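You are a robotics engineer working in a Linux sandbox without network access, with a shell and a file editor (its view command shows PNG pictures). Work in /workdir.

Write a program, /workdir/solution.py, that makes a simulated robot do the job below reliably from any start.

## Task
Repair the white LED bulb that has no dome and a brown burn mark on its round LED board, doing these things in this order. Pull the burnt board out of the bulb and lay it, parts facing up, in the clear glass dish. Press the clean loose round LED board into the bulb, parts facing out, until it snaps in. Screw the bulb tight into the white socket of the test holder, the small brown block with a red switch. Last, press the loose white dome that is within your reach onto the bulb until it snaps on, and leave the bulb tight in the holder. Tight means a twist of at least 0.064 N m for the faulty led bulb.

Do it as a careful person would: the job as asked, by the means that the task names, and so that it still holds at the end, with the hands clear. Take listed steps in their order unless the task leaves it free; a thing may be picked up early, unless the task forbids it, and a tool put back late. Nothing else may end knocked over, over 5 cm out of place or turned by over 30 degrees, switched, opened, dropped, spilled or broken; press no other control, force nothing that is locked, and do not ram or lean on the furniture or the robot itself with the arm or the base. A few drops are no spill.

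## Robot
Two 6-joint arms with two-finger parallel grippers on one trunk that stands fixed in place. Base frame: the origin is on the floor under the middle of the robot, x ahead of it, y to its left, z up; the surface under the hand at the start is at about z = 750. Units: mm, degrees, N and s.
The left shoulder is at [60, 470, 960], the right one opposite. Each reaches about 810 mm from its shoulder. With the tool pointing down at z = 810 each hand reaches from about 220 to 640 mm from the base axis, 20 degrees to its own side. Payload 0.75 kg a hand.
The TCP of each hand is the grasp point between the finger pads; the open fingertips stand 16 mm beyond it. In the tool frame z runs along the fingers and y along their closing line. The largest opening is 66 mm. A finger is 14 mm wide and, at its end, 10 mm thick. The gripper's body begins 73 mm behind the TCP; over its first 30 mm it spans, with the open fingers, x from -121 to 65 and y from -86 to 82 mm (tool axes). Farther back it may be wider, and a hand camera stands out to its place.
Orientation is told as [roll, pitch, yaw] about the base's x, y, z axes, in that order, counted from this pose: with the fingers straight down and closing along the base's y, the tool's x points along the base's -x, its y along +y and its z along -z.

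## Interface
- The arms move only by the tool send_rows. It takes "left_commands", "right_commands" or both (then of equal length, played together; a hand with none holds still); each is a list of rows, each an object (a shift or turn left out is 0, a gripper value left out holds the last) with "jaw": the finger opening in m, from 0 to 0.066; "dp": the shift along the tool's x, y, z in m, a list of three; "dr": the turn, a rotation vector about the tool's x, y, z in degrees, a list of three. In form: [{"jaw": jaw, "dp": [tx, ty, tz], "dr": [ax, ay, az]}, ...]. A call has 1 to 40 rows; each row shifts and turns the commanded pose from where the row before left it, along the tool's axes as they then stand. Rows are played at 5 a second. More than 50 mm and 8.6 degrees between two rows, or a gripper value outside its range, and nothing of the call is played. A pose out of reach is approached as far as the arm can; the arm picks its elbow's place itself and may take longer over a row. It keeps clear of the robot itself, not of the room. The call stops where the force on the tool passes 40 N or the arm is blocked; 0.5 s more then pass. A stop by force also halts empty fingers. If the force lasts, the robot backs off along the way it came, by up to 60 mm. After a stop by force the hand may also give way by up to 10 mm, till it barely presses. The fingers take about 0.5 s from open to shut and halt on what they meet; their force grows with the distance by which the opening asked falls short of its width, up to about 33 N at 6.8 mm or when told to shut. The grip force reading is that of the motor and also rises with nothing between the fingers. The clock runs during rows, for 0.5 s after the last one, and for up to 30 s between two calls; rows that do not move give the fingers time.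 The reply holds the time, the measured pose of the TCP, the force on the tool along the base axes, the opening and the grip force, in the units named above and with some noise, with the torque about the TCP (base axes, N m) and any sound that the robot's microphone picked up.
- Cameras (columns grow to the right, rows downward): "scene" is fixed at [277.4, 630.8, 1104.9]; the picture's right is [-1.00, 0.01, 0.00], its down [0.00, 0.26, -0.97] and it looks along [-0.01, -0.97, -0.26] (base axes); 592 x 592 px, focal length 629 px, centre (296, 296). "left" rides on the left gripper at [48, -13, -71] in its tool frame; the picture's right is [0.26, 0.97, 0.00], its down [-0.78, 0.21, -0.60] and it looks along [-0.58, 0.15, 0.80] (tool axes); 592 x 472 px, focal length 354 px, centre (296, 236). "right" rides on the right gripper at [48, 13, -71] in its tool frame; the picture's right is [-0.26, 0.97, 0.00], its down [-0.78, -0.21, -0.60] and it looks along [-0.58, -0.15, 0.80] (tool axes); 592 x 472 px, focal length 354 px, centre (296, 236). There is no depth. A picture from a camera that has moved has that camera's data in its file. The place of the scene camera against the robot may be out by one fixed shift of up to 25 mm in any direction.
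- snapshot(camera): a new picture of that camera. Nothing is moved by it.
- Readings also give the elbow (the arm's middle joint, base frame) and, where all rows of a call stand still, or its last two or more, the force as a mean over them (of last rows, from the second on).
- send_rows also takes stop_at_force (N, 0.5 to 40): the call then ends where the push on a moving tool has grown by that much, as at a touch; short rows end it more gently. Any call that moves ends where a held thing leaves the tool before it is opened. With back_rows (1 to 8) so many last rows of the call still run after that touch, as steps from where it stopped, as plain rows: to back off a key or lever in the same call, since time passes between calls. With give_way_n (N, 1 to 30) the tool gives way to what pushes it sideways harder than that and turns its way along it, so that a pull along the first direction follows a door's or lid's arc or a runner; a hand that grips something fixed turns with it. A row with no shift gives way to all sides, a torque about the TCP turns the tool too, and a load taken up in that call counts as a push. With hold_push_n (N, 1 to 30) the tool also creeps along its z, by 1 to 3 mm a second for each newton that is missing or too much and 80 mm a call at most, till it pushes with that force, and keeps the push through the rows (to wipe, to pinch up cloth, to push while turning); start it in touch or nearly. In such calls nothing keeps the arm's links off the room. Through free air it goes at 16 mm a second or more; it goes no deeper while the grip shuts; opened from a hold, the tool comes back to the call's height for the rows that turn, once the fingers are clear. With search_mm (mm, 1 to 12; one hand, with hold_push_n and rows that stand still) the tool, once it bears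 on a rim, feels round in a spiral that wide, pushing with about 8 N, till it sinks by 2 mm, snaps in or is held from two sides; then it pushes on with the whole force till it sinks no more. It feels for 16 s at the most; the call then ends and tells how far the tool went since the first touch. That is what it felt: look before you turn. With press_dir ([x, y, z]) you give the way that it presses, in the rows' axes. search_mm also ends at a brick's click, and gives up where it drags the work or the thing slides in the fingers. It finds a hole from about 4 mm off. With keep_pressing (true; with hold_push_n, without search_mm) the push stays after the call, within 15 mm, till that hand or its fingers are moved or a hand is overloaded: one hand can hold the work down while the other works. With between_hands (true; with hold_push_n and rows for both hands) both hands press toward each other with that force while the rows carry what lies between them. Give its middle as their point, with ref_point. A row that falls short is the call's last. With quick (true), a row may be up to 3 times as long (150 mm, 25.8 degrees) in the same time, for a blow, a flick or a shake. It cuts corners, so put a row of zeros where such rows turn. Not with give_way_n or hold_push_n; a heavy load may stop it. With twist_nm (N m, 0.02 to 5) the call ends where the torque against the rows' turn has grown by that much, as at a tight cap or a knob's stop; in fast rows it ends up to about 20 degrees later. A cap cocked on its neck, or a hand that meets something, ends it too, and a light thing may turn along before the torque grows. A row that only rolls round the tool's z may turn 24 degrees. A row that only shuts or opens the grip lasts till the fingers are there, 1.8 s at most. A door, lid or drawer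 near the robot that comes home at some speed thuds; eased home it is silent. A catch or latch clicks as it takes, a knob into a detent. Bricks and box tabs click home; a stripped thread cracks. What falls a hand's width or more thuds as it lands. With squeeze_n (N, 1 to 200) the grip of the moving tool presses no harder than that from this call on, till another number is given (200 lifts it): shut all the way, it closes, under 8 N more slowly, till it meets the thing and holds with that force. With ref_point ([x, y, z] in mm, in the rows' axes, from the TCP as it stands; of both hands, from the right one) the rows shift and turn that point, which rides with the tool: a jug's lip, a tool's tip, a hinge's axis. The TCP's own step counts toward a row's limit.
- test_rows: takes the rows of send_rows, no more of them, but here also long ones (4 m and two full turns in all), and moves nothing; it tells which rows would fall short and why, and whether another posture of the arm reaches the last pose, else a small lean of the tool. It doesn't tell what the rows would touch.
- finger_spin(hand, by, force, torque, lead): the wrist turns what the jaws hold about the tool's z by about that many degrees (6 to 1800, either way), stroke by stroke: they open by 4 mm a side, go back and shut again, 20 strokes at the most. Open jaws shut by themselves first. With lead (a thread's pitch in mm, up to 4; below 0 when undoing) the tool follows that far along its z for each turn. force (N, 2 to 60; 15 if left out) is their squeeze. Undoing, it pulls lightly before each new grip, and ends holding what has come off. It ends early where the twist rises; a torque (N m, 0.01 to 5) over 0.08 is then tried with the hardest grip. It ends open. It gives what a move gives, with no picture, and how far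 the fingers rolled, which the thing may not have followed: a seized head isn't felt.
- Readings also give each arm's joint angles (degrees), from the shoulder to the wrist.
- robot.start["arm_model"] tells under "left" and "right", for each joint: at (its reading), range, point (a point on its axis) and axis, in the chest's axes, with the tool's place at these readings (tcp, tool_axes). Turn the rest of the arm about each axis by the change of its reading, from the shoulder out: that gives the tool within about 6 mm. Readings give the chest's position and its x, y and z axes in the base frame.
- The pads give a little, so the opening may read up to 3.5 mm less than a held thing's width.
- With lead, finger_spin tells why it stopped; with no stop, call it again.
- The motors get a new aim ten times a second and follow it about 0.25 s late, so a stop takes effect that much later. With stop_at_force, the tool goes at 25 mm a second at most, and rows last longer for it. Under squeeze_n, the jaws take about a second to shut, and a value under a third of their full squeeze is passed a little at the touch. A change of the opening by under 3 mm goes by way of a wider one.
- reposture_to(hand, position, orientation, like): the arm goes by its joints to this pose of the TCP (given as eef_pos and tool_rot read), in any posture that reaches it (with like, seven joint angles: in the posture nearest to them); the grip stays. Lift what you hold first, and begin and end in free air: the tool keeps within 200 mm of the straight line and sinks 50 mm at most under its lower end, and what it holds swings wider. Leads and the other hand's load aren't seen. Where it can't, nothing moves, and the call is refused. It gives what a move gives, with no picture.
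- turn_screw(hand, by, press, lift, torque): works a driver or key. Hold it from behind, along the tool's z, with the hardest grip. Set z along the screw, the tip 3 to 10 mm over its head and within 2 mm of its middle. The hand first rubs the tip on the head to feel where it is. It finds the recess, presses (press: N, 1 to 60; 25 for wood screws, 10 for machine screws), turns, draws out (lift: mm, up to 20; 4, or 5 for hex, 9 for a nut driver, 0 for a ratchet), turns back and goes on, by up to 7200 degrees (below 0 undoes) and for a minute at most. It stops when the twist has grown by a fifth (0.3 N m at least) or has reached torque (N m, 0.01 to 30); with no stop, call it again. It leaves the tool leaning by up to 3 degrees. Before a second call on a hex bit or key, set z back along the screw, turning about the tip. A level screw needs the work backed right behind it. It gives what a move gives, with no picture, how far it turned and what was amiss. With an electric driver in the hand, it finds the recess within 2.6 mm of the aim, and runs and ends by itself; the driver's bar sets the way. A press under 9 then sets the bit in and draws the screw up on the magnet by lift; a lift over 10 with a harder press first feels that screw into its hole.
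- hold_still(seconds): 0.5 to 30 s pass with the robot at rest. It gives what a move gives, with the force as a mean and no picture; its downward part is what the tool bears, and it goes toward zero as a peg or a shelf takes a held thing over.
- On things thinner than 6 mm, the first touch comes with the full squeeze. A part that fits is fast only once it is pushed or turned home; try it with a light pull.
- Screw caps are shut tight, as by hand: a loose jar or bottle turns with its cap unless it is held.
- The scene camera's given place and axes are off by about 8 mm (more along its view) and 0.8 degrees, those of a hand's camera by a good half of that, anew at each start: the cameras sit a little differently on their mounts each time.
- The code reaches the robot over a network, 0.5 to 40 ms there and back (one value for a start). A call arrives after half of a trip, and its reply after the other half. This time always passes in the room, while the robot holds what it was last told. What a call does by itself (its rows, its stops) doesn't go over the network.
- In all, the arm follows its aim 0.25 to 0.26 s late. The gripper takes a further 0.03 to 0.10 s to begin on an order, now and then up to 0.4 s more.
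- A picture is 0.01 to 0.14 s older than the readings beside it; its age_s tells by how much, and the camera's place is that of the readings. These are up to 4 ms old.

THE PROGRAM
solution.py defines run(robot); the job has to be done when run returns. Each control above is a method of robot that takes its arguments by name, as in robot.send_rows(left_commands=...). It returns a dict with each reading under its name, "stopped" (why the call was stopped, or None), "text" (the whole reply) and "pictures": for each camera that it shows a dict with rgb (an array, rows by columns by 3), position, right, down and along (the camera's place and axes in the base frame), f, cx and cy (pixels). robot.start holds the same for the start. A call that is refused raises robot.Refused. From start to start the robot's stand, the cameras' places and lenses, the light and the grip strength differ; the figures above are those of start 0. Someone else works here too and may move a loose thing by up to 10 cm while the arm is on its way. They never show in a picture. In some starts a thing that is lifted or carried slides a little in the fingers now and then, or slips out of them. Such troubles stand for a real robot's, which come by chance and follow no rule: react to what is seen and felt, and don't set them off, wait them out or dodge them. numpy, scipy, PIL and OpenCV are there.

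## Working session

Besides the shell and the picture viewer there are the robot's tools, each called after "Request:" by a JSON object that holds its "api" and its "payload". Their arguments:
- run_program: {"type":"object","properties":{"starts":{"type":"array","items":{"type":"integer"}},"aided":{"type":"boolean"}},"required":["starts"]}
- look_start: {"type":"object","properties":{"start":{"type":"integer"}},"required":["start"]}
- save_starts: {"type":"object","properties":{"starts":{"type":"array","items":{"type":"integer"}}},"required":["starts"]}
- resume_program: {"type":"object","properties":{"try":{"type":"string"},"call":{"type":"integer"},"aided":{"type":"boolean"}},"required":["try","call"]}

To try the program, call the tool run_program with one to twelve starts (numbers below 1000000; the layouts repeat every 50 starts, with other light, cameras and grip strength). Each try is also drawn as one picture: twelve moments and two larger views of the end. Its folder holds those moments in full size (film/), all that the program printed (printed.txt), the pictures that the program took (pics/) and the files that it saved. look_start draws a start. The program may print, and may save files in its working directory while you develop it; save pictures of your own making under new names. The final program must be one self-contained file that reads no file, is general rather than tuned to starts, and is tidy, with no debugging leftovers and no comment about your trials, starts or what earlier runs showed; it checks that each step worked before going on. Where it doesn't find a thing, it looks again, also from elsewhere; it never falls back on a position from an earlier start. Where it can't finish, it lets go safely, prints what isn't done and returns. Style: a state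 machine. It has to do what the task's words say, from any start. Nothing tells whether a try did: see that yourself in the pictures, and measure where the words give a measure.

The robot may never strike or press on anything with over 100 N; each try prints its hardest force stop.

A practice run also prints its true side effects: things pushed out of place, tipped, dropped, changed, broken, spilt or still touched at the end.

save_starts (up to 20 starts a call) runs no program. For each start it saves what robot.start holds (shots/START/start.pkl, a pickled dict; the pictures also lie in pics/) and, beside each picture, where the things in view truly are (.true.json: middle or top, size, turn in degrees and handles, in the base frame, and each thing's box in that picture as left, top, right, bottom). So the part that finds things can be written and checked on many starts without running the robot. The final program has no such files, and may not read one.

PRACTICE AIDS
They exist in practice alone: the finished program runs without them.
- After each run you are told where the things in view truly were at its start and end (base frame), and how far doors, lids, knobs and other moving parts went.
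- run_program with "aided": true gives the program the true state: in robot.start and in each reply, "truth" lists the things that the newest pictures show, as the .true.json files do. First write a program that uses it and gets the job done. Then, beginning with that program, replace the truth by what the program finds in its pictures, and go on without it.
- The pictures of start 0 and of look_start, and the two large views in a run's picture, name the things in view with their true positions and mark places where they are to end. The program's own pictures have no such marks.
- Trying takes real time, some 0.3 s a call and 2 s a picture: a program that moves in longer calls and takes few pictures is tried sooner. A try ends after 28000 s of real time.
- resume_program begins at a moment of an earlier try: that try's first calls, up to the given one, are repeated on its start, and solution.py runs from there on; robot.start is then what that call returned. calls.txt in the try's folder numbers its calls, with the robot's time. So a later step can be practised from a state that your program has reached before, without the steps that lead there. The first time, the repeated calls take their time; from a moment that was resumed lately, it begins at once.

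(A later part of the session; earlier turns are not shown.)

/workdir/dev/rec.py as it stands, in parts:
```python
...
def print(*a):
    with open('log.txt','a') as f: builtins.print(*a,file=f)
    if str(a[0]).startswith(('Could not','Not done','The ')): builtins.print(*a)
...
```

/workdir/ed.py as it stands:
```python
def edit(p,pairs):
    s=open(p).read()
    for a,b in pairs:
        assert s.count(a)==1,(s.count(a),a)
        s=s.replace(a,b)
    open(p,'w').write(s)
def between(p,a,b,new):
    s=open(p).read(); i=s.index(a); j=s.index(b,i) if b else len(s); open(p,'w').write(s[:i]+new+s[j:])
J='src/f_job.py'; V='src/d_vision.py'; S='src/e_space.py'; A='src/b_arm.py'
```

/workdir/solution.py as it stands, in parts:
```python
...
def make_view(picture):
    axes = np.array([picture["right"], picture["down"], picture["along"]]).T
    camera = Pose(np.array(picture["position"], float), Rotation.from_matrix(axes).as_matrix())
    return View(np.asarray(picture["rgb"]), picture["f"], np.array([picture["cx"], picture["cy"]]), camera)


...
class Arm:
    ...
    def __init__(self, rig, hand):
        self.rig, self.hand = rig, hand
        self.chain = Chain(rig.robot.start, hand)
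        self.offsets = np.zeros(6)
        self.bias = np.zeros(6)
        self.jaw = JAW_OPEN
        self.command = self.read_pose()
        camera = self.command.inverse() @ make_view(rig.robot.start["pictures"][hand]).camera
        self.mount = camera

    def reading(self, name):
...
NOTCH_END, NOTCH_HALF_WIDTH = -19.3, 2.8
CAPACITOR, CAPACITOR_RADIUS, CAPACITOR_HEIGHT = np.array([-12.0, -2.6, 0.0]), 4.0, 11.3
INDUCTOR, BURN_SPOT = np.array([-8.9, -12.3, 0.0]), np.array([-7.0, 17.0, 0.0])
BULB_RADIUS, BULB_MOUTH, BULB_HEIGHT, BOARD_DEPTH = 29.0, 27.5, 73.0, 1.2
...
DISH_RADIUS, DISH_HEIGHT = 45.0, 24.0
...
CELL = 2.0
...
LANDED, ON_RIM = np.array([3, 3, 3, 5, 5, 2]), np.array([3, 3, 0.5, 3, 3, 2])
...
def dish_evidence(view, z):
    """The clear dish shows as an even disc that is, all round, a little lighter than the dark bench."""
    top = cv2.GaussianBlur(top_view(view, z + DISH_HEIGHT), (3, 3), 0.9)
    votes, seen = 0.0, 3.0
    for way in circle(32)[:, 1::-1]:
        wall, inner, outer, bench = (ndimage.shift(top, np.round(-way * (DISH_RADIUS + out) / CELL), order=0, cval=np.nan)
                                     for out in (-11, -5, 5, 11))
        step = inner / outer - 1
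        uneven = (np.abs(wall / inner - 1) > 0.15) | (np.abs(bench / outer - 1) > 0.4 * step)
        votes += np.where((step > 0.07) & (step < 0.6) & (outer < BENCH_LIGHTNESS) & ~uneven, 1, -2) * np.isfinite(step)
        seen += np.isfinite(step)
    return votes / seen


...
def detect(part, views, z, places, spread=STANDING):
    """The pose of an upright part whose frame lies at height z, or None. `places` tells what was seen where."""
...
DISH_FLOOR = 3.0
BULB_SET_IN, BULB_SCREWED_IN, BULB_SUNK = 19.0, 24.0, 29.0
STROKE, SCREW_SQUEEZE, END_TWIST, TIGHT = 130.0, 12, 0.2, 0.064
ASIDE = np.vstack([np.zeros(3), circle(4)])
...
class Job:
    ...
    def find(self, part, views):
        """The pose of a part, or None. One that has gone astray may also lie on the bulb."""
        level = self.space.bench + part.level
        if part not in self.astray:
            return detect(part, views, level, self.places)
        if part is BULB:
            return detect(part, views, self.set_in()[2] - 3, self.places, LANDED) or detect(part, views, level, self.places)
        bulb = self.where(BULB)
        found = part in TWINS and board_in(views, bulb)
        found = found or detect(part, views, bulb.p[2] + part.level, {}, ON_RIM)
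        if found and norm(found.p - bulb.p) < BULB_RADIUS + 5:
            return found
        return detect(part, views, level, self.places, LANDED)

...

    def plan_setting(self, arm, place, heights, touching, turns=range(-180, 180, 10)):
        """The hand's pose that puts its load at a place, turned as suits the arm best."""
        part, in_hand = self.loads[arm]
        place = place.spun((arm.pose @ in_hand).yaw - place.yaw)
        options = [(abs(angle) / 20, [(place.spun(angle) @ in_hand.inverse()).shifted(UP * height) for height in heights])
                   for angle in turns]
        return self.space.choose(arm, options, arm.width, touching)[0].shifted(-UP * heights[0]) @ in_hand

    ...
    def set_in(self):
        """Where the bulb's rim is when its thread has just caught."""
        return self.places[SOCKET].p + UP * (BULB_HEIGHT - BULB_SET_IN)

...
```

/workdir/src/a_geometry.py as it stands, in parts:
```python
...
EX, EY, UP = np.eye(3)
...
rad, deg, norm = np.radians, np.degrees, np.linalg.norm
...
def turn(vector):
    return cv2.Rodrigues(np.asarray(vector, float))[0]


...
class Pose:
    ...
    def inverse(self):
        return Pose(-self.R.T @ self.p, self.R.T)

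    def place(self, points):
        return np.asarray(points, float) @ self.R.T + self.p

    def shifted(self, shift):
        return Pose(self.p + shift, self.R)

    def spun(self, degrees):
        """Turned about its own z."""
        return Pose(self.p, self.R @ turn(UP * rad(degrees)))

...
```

```bash
cd /workdir && sed -n 1480,1780p solution.py
```

```text
        slid = (Pose(neck.p + UP * height, turn(rad(swing)) @ neck.R) for height, swing in product((0, 3, -3, 6), 4 * ASIDE))
        found, support = best_fit(view, from_neck, slid, np.array([1, 1, 2, 3, 3, 3]), steady)
        found = found @ Pose(-NECK_POINT)
        expect(support > 0.5 and found.tilt < 10, "the bulb does not stand upright in the hand")
        self.loads[self.left] = (BULB, self.left.pose.inverse() @ found)
        return view

    def pull_board(self):
        right, since = self.right, len(self.rig.sounds)
        self.measure_bulb(BULB.edges)
        bulb = self.where(BULB)
        grasp = self.plan_pinch(BULB, bulb)[1]
        self.pinch(grasp, BURNT_BOARD, bulb @ Pose(BULB.face * UP))
        for height in (3, 6, 9, 13, 17):
            if not self.rig.heard("pop", since):
                right.move(grasp.shifted(UP * height), 30, free=False)
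        right.move(grasp.shifted(UP * 35), 6)
        self.check_load(right)
        self.done.add(State.PULL_BOARD)
        return State.LAY_BOARD

    def pick_burnt(self):
        self.pick_board(BURNT_BOARD)
        return State.LAY_BOARD

    def lay_board(self):
        right, dish = self.right, self.places[DISH]
        board = self.plan_setting(right, Pose(dish.p + UP * (DISH_FLOOR + BOARD_THICKNESS)), (0, 65), (DISH,))
        above = (board @ self.loads[right][1].inverse()).shifted(UP * 65)
        self.space.carry(right, above)
        self.places[DISH] = self.find(DISH, [self.look(right)]) or self.search(right, DISH, dish.p)
        if norm(self.places[DISH].p - dish.p) > 8:
            return State.LAY_BOARD
        if right.pose.gap(above)[0] > 30:
            self.space.carry(right, above)
        goal = self.hover(right, board, 35)
        right.move(goal.shifted(UP * 8), 6)
        right.relax()
        self.set_down(right, goal, 3, 0, 6, 5)
        self.let_go(right, PINCH_JAW)
        self.astray.add(BURNT_BOARD)
        right.move(right.pose.shifted(UP * 35), 7)
        right.jaw = JAW_OPEN
        view = self.look_at(right, board.p, 210)
        for part in (BURNT_BOARD, DISH):
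            self.places[part] = self.find(part, [view]) or self.search(right, part, board.p)
        board, dish = self.places[BURNT_BOARD], self.places[DISH]
        expect(norm((board.p - dish.p)[:2]) < 15 and board.tilt < 15, "the burnt board does not lie in the dish")
        self.done.add(State.LAY_BOARD)
        return self.next_state()

    def pick_clean(self):
        if CLEAN_BOARD in self.astray:
            self.pick_board(CLEAN_BOARD)
            self.put_away(self.right)
        self.measure_bulb(RIM_EDGES)
        self.pick_board(CLEAN_BOARD)
        return State.PRESS_BOARD

    def press_board(self):
        right = self.right
        seat = self.plan_setting(right, self.where(BULB) @ Pose(BULB.face * UP), (0, 30), (BULB,))
        self.space.carry(right, (seat @ self.loads[right][1].inverse()).shifted(UP * 25))
        self.snap_in(right, seat, 10, PINCH_JAW)
        view, bulb = self.measure_bulb(RIM_EDGES), self.where(BULB)
        found = board_in([view], bulb)
        expect(found, "the clean board does not sit in the bulb")
        self.loads[self.left] = (BULB, self.left.pose.inverse() @ bulb.spun(found.yaw - bulb.yaw))
        del self.places[CLEAN_BOARD]
        self.done.add(State.PRESS_BOARD)
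        self.park(right)
        return State.SET_BULB

    def set_bulb(self):
        left = self.left
        left.move(left.pose.shifted(UP * 30), 6)
        bulb = self.plan_setting(left, Pose(self.set_in()), (0, BULB_SET_IN + 30), (SOCKET,))
        goal = bulb @ self.loads[left][1].inverse()
        self.space.carry(left, goal.shifted(UP * (BULB_SET_IN + 20)))
        left.move(goal.shifted(UP * (BULB_SET_IN + 8)), 8)
        left.settle(goal.shifted(UP * (BULB_SET_IN + 8)), 1.5, 2.5)
        self.insert(left, goal, 0.8, BULB_SET_IN - 2, 2.5, 4)
        borne = left.pose.p[2] - goal.p[2] < 9 and any(left.is_borne() for _ in range(3))
        left.relax()
        expect(borne and goal.p[2] - left.pose.p[2] < 14, "the bulb does not come to rest in the socket")
        self.let_go(left, JAW_OPEN)
        self.done.add(State.SET_BULB)
        self.astray.add(BULB)
        left.move(backed(left.pose, 55), 8)
        return State.SCREW_BULB

    def set_in(self):
        """Where the bulb's rim is when its thread has just caught."""
        return self.places[SOCKET].p + UP * (BULB_HEIGHT - BULB_SET_IN)

    def plan_screwing(self):
        """The hand's pose round the bulb's rim at the start of a stroke."""
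        rim = self.set_in()
        toward_shoulder = unit(np.cross(UP, self.left.chain.shoulder - rim))
        options = []
        for lean, side in product((0, 2, 4, 6, 8, 10, 12), range(80, 200, 10)):
            grasp = Pose(rim, turn(toward_shoulder * rad(lean)) @ tool_axes(side))
            options.append((lean * 1.5, [grasp.spun(angle) for angle in np.linspace(0, STROKE, 5)]
                            + [backed(grasp, 25)]))
        return self.space.choose(self.left, options, JAW_OPEN, (BULB, SOCKET))[0]

    def look_into_socket(self):
        """Always from the same posture, so that the arm's errors cancel between the pictures."""
        left, viewpoint = self.left, backed(self.screwing, 30)
        left.jaw = JAW_OPEN
        if left.pose.gap(self.screwing)[0] > 45:
            self.space.travel(left, backed(viewpoint, 30).shifted(unit(left.chain.shoulder - viewpoint.p) * 15))
        left.move(viewpoint, 10)
        return self.look(left)

    def see_bulb(self):
        """Measure the bulb in the socket. Returns by how many degrees it has turned clockwise."""
        bulb = self.places[BULB]
        found = recognise(BULB, [self.look(self.left)], bulb, np.array([2, 2, 2, 0.5, 0.5, 2]))
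        expect(found, "the bulb does not show in the socket")
        self.places[BULB] = found
        return -deg(wrap(rad(found.yaw - bulb.yaw)))

    def reach_for_bulb(self):
        """Find the bulb in the socket and bring the open fingers round its rim. Returns that grasp."""
        left = self.left
        self.places[BULB] = Pose(self.set_in())
        found = bulb_near(self.look_into_socket(), self.set_in())
        expect(found, "the bulb does not show in the socket")
        self.places[BULB] = found
        grasp = Pose(found.p - 2 * UP, self.screwing.R)
        left.move(backed(grasp, 24), 10)
        left.settle(backed(grasp, 24), 1.2, 3)
        left.move(grasp, 5)
        return grasp

    def thread_has_caught(self):
        offset = self.places[BULB].p - self.places[SOCKET].p
        return norm(offset[:2]) < 3 and BULB_HEIGHT - offset[2] < BULB_SUNK - 2.5

    def reseat_bulb(self):
        left = self.left
        grasp = self.reach_for_bulb()
        left.settle(grasp, 1.0, 2)
        self.take(left, BULB, self.places[BULB], (2 * BULB_RADIUS - 6, 2 * BULB_RADIUS + 2), SCREW_SQUEEZE)
        seat = Pose(self.set_in()).spun(self.where(BULB).yaw)
        left.move(left.pose.shifted(UP * (seat.p[2] + 9 - self.where(BULB).p[2])), 4, free=False)
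        self.set_down(left, self.hover(left, seat, 9), 0.7, 3, 5, 1.5)
        self.let_go(left, JAW_OPEN)
        return State.SCREW_BULB

    def stroke(self, grasp):
        """Turn the bulb by one stroke. Returns the twist at which it held, or 0 if it ran freely."""
        left = self.left
        left.settle(grasp, 1.0, 2)
        left.roll(4, 4)
        free, twist = left.twist, 0.0
        left.grip(0, SCREW_SQUEEZE)
        expect(left.width > 2 * BULB_RADIUS - 6, "the fingers did not close on the bulb")
        try:
            left.roll(STROKE - 22, 8, twist_nm=END_TWIST)
        except Stopped:
            left.roll(12, 4)
            twist = left.twist - free
        left.jaw = JAW_OPEN
        left.roll(14, 3.5)  # Opening while it still turns, the hand cannot drag the bulb back.
        return twist

    def screw_bulb(self):
        left = self.left
        grasp = self.reach_for_bulb()
        if not self.thread_has_caught():
            return State.RESEAT_BULB
        for _ in range(10):
            twist = self.stroke(grasp)
            turned = self.see_bulb()
            left.roll(deg(wrap(left.solve(grasp)[5] - left.joints[5])), 22)
            left.swing(left.solve(grasp))
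            if twist > 2 * TIGHT and abs(turned) < 8:
                break
        else:
            raise Trouble("the bulb does not come tight")
        found = bulb_near(self.look_into_socket(), self.set_in())
        expect(found, "the bulb does not show in the socket")
        self.places[BULB] = Pose(found.p)
        expect(self.thread_has_caught() and self.set_in()[2] - found.p[2] > 2.5, "the bulb sticks before it is home")
        self.done.add(State.SCREW_BULB)
        return State.PICK_DOME

    def pick_dome(self):
        left, bulb = self.left, self.places[BULB]
        left.jaw = JAW_OPEN
        options = []
        for lean, side in product((0, -6, 6, -12, 12, -18, 18), range(0, 360, 10)):
            goal = holding(tool_axes(side, lean), FINGERTIP, bulb.p + UP * DOME_GRIP_HEIGHT)
            options.append((abs(lean) / 3, [goal, goal.shifted(UP * 25)]))
        on_bulb = self.space.choose(left, options, JAW_OPEN, (BULB, SOCKET))[0]

        def plan(dome):
            options = []
            for angle in range(-180, 180, 10):
                axes = turn(UP * rad(angle)) @ on_bulb.R
                grasp = holding(axes, FINGERTIP, dome.p + UP * DOME_GRIP_HEIGHT)
                viewpoint = left.viewpoint(dome.p + UP * 12, axes, CLOSE_UP + 10, BETWEEN_FINGERS)
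                options.append((abs(angle) / 20, [viewpoint, grasp, grasp.shifted(UP * 35)]))
            beneath = (BULB, SOCKET) if norm(dome.p - bulb.p) < 25 else ()
            return self.space.choose(left, options, JAW_OPEN, (DOME, *beneath))[:2]

        grasp = self.inspect(left, DOME, plan)
        left.move(grasp.shifted(UP * 28), 10)
        left.settle(grasp.shifted(UP * 28), 1.0, 3)
        left.descend(grasp)
        self.take(left, DOME, Pose(self.places[DOME].p), (2 * DOME_RADIUS - 9, 2 * DOME_RADIUS + 2), 20)
        left.move(grasp.shifted(UP * 35), 7)
        self.check_load(left)
        return State.PRESS_DOME

    def press_dome(self):
        left, bulb = self.left, self.places[BULB]
        seat = self.plan_setting(left, bulb, (0, 25), (BULB, SOCKET))
        self.space.carry(left, (seat @ self.loads[left][1].inverse()).shifted(UP * 18))
        self.snap_in(left, seat, 15, JAW_OPEN)
        found, support = fit_outline([self.look(left)], dome_edges, seat, np.array([2, 2, 1, 1, 1, 0.01]))
        expect(support > 0.35 and norm(found.p - seat.p) < 4, "the dome does not sit on the bulb")
        self.done.add(State.PRESS_DOME)
        self.park(left)
        return State.DONE

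    def note_slip(self, arm):
        """Guess where a lost load has landed: on the bench, or on the bulb or the socket."""
        part, in_hand = self.loads.pop(arm)
        print(f"The {part.name} has slipped out of the {arm.hand} hand.")
        point, seat = arm.pose.place(in_hand.p), self.set_in() if part is BULB else self.where(BULB).p
        on_seat = norm((point - seat)[:2]) < 20
        self.places[part] = Pose(np.r_[point[:2], seat[2] if on_seat else self.space.bench + part.level])
        self.astray.add(part)
        if part is BULB and on_seat:
            self.done.add(State.SET_BULB)

    def recover(self):
        """Notice what the hands have lost, put down what is to be gripped anew, and get into free air."""
        if self.rig.heard("pop", 0):
            self.done.add(State.PULL_BOARD)
        for arm in (self.right, self.left):
            arm.rest()
            if arm in self.loads and arm.width < self.least_width[arm]:
                self.note_slip(arm)
            if self.space.holds(arm, BULB) and State.SET_BULB in self.done:
                self.let_go(arm, JAW_OPEN)
            elif self.space.holds(arm, BURNT_BOARD) and State.PULL_BOARD not in self.done:
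                self.let_go(arm, PINCH_JAW)
            if arm not in self.loads:
                self.withdraw(arm)
            elif arm is self.right or State.PRESS_BOARD in self.done:
                arm.move(arm.pose.shifted(UP * 45), 6)
                self.put_away(arm)
        return self.next_state()

    def give_up(self):
        for arm in (self.right, self.left):
            with suppress(Trouble):
                if arm in self.loads:
                    self.put_away(arm)
                else:
                    self.withdraw(arm)
        for state in STEPS:
            if state not in self.done:
                print(f"Not done: {state.value}.")
        return State.DONE

    # -- the machine ---------------------------------------------------------
    def next_state(self):
        """Where the job goes on, told from what is done and what the hands hold."""
        step = next((state for state in STEPS if state not in self.done), State.DONE)
        if step in (State.PULL_BOARD, State.PRESS_BOARD, State.SET_BULB) and not self.space.holds(self.left, BULB):
            return State.HOLD_BULB
        needs = {State.LAY_BOARD: (self.right, BURNT_BOARD, State.PICK_BURNT),
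                 State.PRESS_BOARD: (self.right, CLEAN_BOARD, State.PICK_CLEAN),
                 State.PRESS_DOME: (self.left, DOME, State.PICK_DOME)}
        if step in needs and not self.space.holds(*needs[step][:2]):
            return needs[step][2]
        return step

    def step(self, state):
        self.visits[state] += 1
        if self.visits[state] > TRIES * (3 if state is State.RECOVER else 1):
            return State.GIVE_UP
        try:
            return getattr(self, state.name.lower())()
        except (Trouble, np.linalg.LinAlgError, cv2.error) as trouble:
            print(f"Could not {state.value}: {trouble}.")
            if state in AT_HOLDER:
                self.done.discard(State.FIND_SOCKET)
            crowded = isinstance(trouble, NoRoom) and state in BESIDE_BULB and self.space.holds(self.left, BULB)
            return State.MOVE_BULB if crowded else State.RECOVER


def run(robot):
    job, state = Job(robot), State.CALIBRATE
    while state is not State.DONE:
        state = job.step(state)
```

```bash
cd /workdir && cp -r src src_v5 && cat > /tmp/t1.py <<'EOF'
from ed import *
edit(V,[("""        wall, inner, outer, bench = (ndimage.shift(top, np.round(-way * (DISH_RADIUS + out) / CELL), order=0, cval=np.nan)
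                                     for out in (-11, -5, 5, 11))
""","""        shifts = (np.round(-way * (DISH_RADIUS + out) / CELL) for out in (-11, -5, 5, 11))
        wall, inner, outer, bench = (ndimage.shift(top, shift, order=0, cval=np.nan) for shift in shifts)
""")])
edit(J,[("""            return detect(part, views, self.set_in()[2] - 3, self.places, LANDED) or detect(part, views, level, self.places)
""","""            in_socket = detect(part, views, self.set_in()[2] - 3, self.places, LANDED)
            return in_socket or detect(part, views, level, self.places)
"""),
("""        options = [(abs(angle) / 20, [(place.spun(angle) @ in_hand.inverse()).shifted(UP * height) for height in heights])
                   for angle in turns]
""","""        goals = {angle: place.spun(angle) @ in_hand.inverse() for angle in range(-180, 180, 10)}
        options = [(abs(angle) / 20, [goal.shifted(UP * height) for height in heights])
                   for angle, goal in goals.items()]
"""),
("def plan_setting(self, arm, place, heights, touching, turns=range(-180, 180, 10)):","def plan_setting(self, arm, place, heights, touching):"),
("""        slid = (Pose(neck.p + UP * height, turn(rad(swing)) @ neck.R) for height, swing in product((0, 3, -3, 6), 4 * ASIDE))
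""","""        slid = (Pose(neck.p + UP * height, turn(rad(swing)) @ neck.R)
                for height, swing in product((0, 3, -3, 6), 4 * ASIDE))
""")])
edit(A,[("""        camera = self.command.inverse() @ make_view(rig.robot.start["pictures"][hand]).camera
        self.mount = camera
""","""        self.mount = self.command.inverse() @ make_view(rig.robot.start["pictures"][hand]).camera
""")])
EOF
PYTHONPATH=. python /tmp/t1.py; grep -n "plan_setting" src/*.py; grep -n "errors" src/*.py; ./final.sh; awk 'length>120{print FILENAME": "FNR": "length}' solution.py
python - <<'EOF'
import ast,re,collections
s=open('/workdir/solution.py').read()
t=ast.parse(s)
names=collections.Counter(re.findall(r'[A-Za-z_][A-Za-z_0-9]*',s))
defs=set()
for n in ast.walk(t):
    if isinstance(n,(ast.FunctionDef,ast.ClassDef)): defs.add(n.name)
    elif isinstance(n,ast.Name) and isinstance(n.ctx,ast.Store): defs.add(n.id)
    elif isinstance(n,ast.Attribute) and isinstance(n.ctx,ast.Store): defs.add(n.attr)
    elif isinstance(n,ast.alias): defs.add(n.asname or n.name)
    elif isinstance(n,ast.arg): defs.add(n.arg)
print([d for d in defs if names[d]<2])
print([l for l in s.splitlines() if 'print' in l or 'open(' in l or 'truth' in l])
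EOF
head -8 src/a_geometry.py; cat final.sh
```

```text
src/f_job.py:249:    def plan_setting(self, arm, place, heights, touching):
src/f_job.py:281:                goal = self.plan_setting(arm, Pose(spot), (0, 30), (part,)) @ self.loads[arm][1].inverse()
src/f_job.py:416:        board = self.plan_setting(right, Pose(dish.p + UP * (DISH_FLOOR + BOARD_THICKNESS)), (0, 65), (DISH,))
src/f_job.py:450:        seat = self.plan_setting(right, self.where(BULB) @ Pose(BULB.face * UP), (0, 30), (BULB,))
src/f_job.py:465:        bulb = self.plan_setting(left, Pose(self.set_in()), (0, BULB_SET_IN + 30), (SOCKET,))
src/f_job.py:612:        seat = self.plan_setting(left, bulb, (0, 25), (BULB, SOCKET))
src/c_calibration.py:98:        self.errors = None
src/c_calibration.py:144:        self.errors = norm(miss, axis=1)
src/c_calibration.py:145:        weight = (self.trust * (local[:, 2] > 20) / (1 + (self.errors / pixel_scale) ** 2))[:, None, None]
src/f_job.py:497:        """Always from the same posture, so that the arm's errors cancel between the pictures."""
1782 /workdir/solution.py
['screw_bulb', 'set_bulb', 'reseat_bulb', 'lay_board', 'recover', 'pick_burnt', 'move_bulb', 'press_dome', 'find_socket', '__matmul__', 'pick_clean', 'press_board', 'CAPACITOR_HEIGHT', 'hold_bulb', 'find_parts', 'pull_board', 'BULB_SCREWED_IN', 'give_up', 'pick_dome', 'CAPACITOR_RADIUS']
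['        print(f"The {part.name} has slipped out of the {arm.hand} hand.")', '                print(f"Not done: {state.value}.")', '            print(f"Could not {state.value}: {trouble}.")']
from collections import Counter
from contextlib import suppress
from dataclasses import dataclass, field
from enum import Enum
from itertools import product

import cv2
import numpy as np
#!/bin/bash
cat /workdir/src/[a-f]_*.py | grep -v '^ *#D ' > /workdir/solution.py
python3 -m py_compile /workdir/solution.py; python3 -m pyflakes /workdir/solution.py 2>/dev/null; wc -l /workdir/solution.py
```

```bash
cd /workdir && grep -n "CAPACITOR_HEIGHT\|CAPACITOR_RADIUS\|BULB_SCREWED_IN\|\.errors" src/*.py dev/*.py | head -20; cat > /tmp/t2.py <<'EOF'
from ed import *
edit(V,[("CAPACITOR, CAPACITOR_RADIUS, CAPACITOR_HEIGHT = np.array([-12.0, -2.6, 0.0]), 4.0, 11.3\nINDUCTOR, BURN_SPOT = np.array([-8.9, -12.3, 0.0]), np.array([-7.0, 17.0, 0.0])",
"CAPACITOR, INDUCTOR = np.array([-12.0, -2.6, 0.0]), np.array([-8.9, -12.3, 0.0])\nBURN_SPOT = np.array([-7.0, 17.0, 0.0])")])
edit(J,[("BULB_SET_IN, BULB_SCREWED_IN, BULB_SUNK = 19.0, 24.0, 29.0","BULB_SET_IN, BULB_SUNK = 19.0, 29.0")])
edit('src/c_calibration.py',[("        self.errors = None\n",""),
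("        self.errors = norm(miss, axis=1)\n","        errors = norm(miss, axis=1)\n"),
("(self.errors / pixel_scale)","(errors / pixel_scale)")])
s=open('src/a_geometry.py').read()
doc='''"""Repair an LED bulb: change its board, screw it into the test holder and fit its dome.

The arms first calibrate themselves from their own pictures. The parts are then found by their outlines,
and a state machine (`Job`) does the steps in order, checks each one and takes stock after any trouble.
"""
'''
if not s.startswith('"""'):
    open('src/a_geometry.py','w').write(doc+s)
EOF
PYTHONPATH=. python /tmp/t2.py; grep -n "#D" src/*.py | head -40; ./final.sh; head -14 solution.py; python -c "import solution"
```

```text
src/c_calibration.py:98:        self.errors = None
src/c_calibration.py:144:        self.errors = norm(miss, axis=1)
src/c_calibration.py:145:        weight = (self.trust * (local[:, 2] > 20) / (1 + (self.errors / pixel_scale) ** 2))[:, None, None]
src/d_vision.py:9:CAPACITOR, CAPACITOR_RADIUS, CAPACITOR_HEIGHT = np.array([-12.0, -2.6, 0.0]), 4.0, 11.3
src/f_job.py:19:BULB_SET_IN, BULB_SCREWED_IN, BULB_SUNK = 19.0, 24.0, 29.0
dev/common.py:17:    print("table",round(c.table,1),np.median(c.errors).round(2),len(c.errors))
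src/b_arm.py:309:        #D print('  borne', round(before - self.pose.p[2], 1), self.reading('ft_force'))
src/d_vision.py:313:    #D print('  board in', round(support, 2))
src/e_space.py:120:        #D print('  route', arm.hand, [deg(q - end)[1:3].round() for q in best], round(best_lack, 1))
src/e_space.py:132:                #D say('refused', deg(stop))
src/f_job.py:130:                    #D say('searched', part.name, len(views), found.p - around, round(found.tilt))
src/f_job.py:190:            #D print(f"   {offset} pressed {pressed:.1f} F {arm.reading('ft_force')} ang {arm.pose.gap(goal)[1]:.1f}")
src/f_job.py:390:        #D free, fs = fit_outline([view], edges, found, np.array([2, 2, 2, 4, 4, 3]))
src/f_job.py:391:        #D print('  bulb', found.p, deg(found.R[:2, 2]), 'sup %.2f' % support, 'free', free.p - found.p, deg(free.R[:2, 2]), 'before', deg(neck.R[:2, 2]), tr(self.rig.robot, 'faulty led bulb'))
src/f_job.py:471:        #D print('  depth', goal.p[2] - left.pose.p[2], tr(self.rig.robot, 'faulty led bulb'))
src/f_job.py:519:        #D print('  in socket', found.p - self.set_in(), deg(found.R[:2, 2]), tr(self.rig.robot, 'faulty led bulb'))
src/f_job.py:569:            #D print(f"stroke: the bulb turned {turned:.0f} degrees, twist {twist:.2f} N m", self.rig.robot.T.get('faulty led bulb', {}).get('yaw'))
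src/f_job.py:577:        #D print('  tight', found.p - self.set_in(), tr(self.rig.robot, 'faulty led bulb'))
src/f_job.py:616:        #D print('  dome', found.p - seat.p, round(support, 2))
1786 /workdir/solution.py
"""Repair an LED bulb: change its board, screw it into the test holder and fit its dome.

The arms first calibrate themselves from their own pictures. The parts are then found by their outlines,
and a state machine (`Job`) does the steps in order, checks each one and takes stock after any trouble.
"""
from collections import Counter
from contextlib import suppress
from dataclasses import dataclass, field
from enum import Enum
from itertools import product

import cv2
import numpy as np
from scipy import ndimage
```

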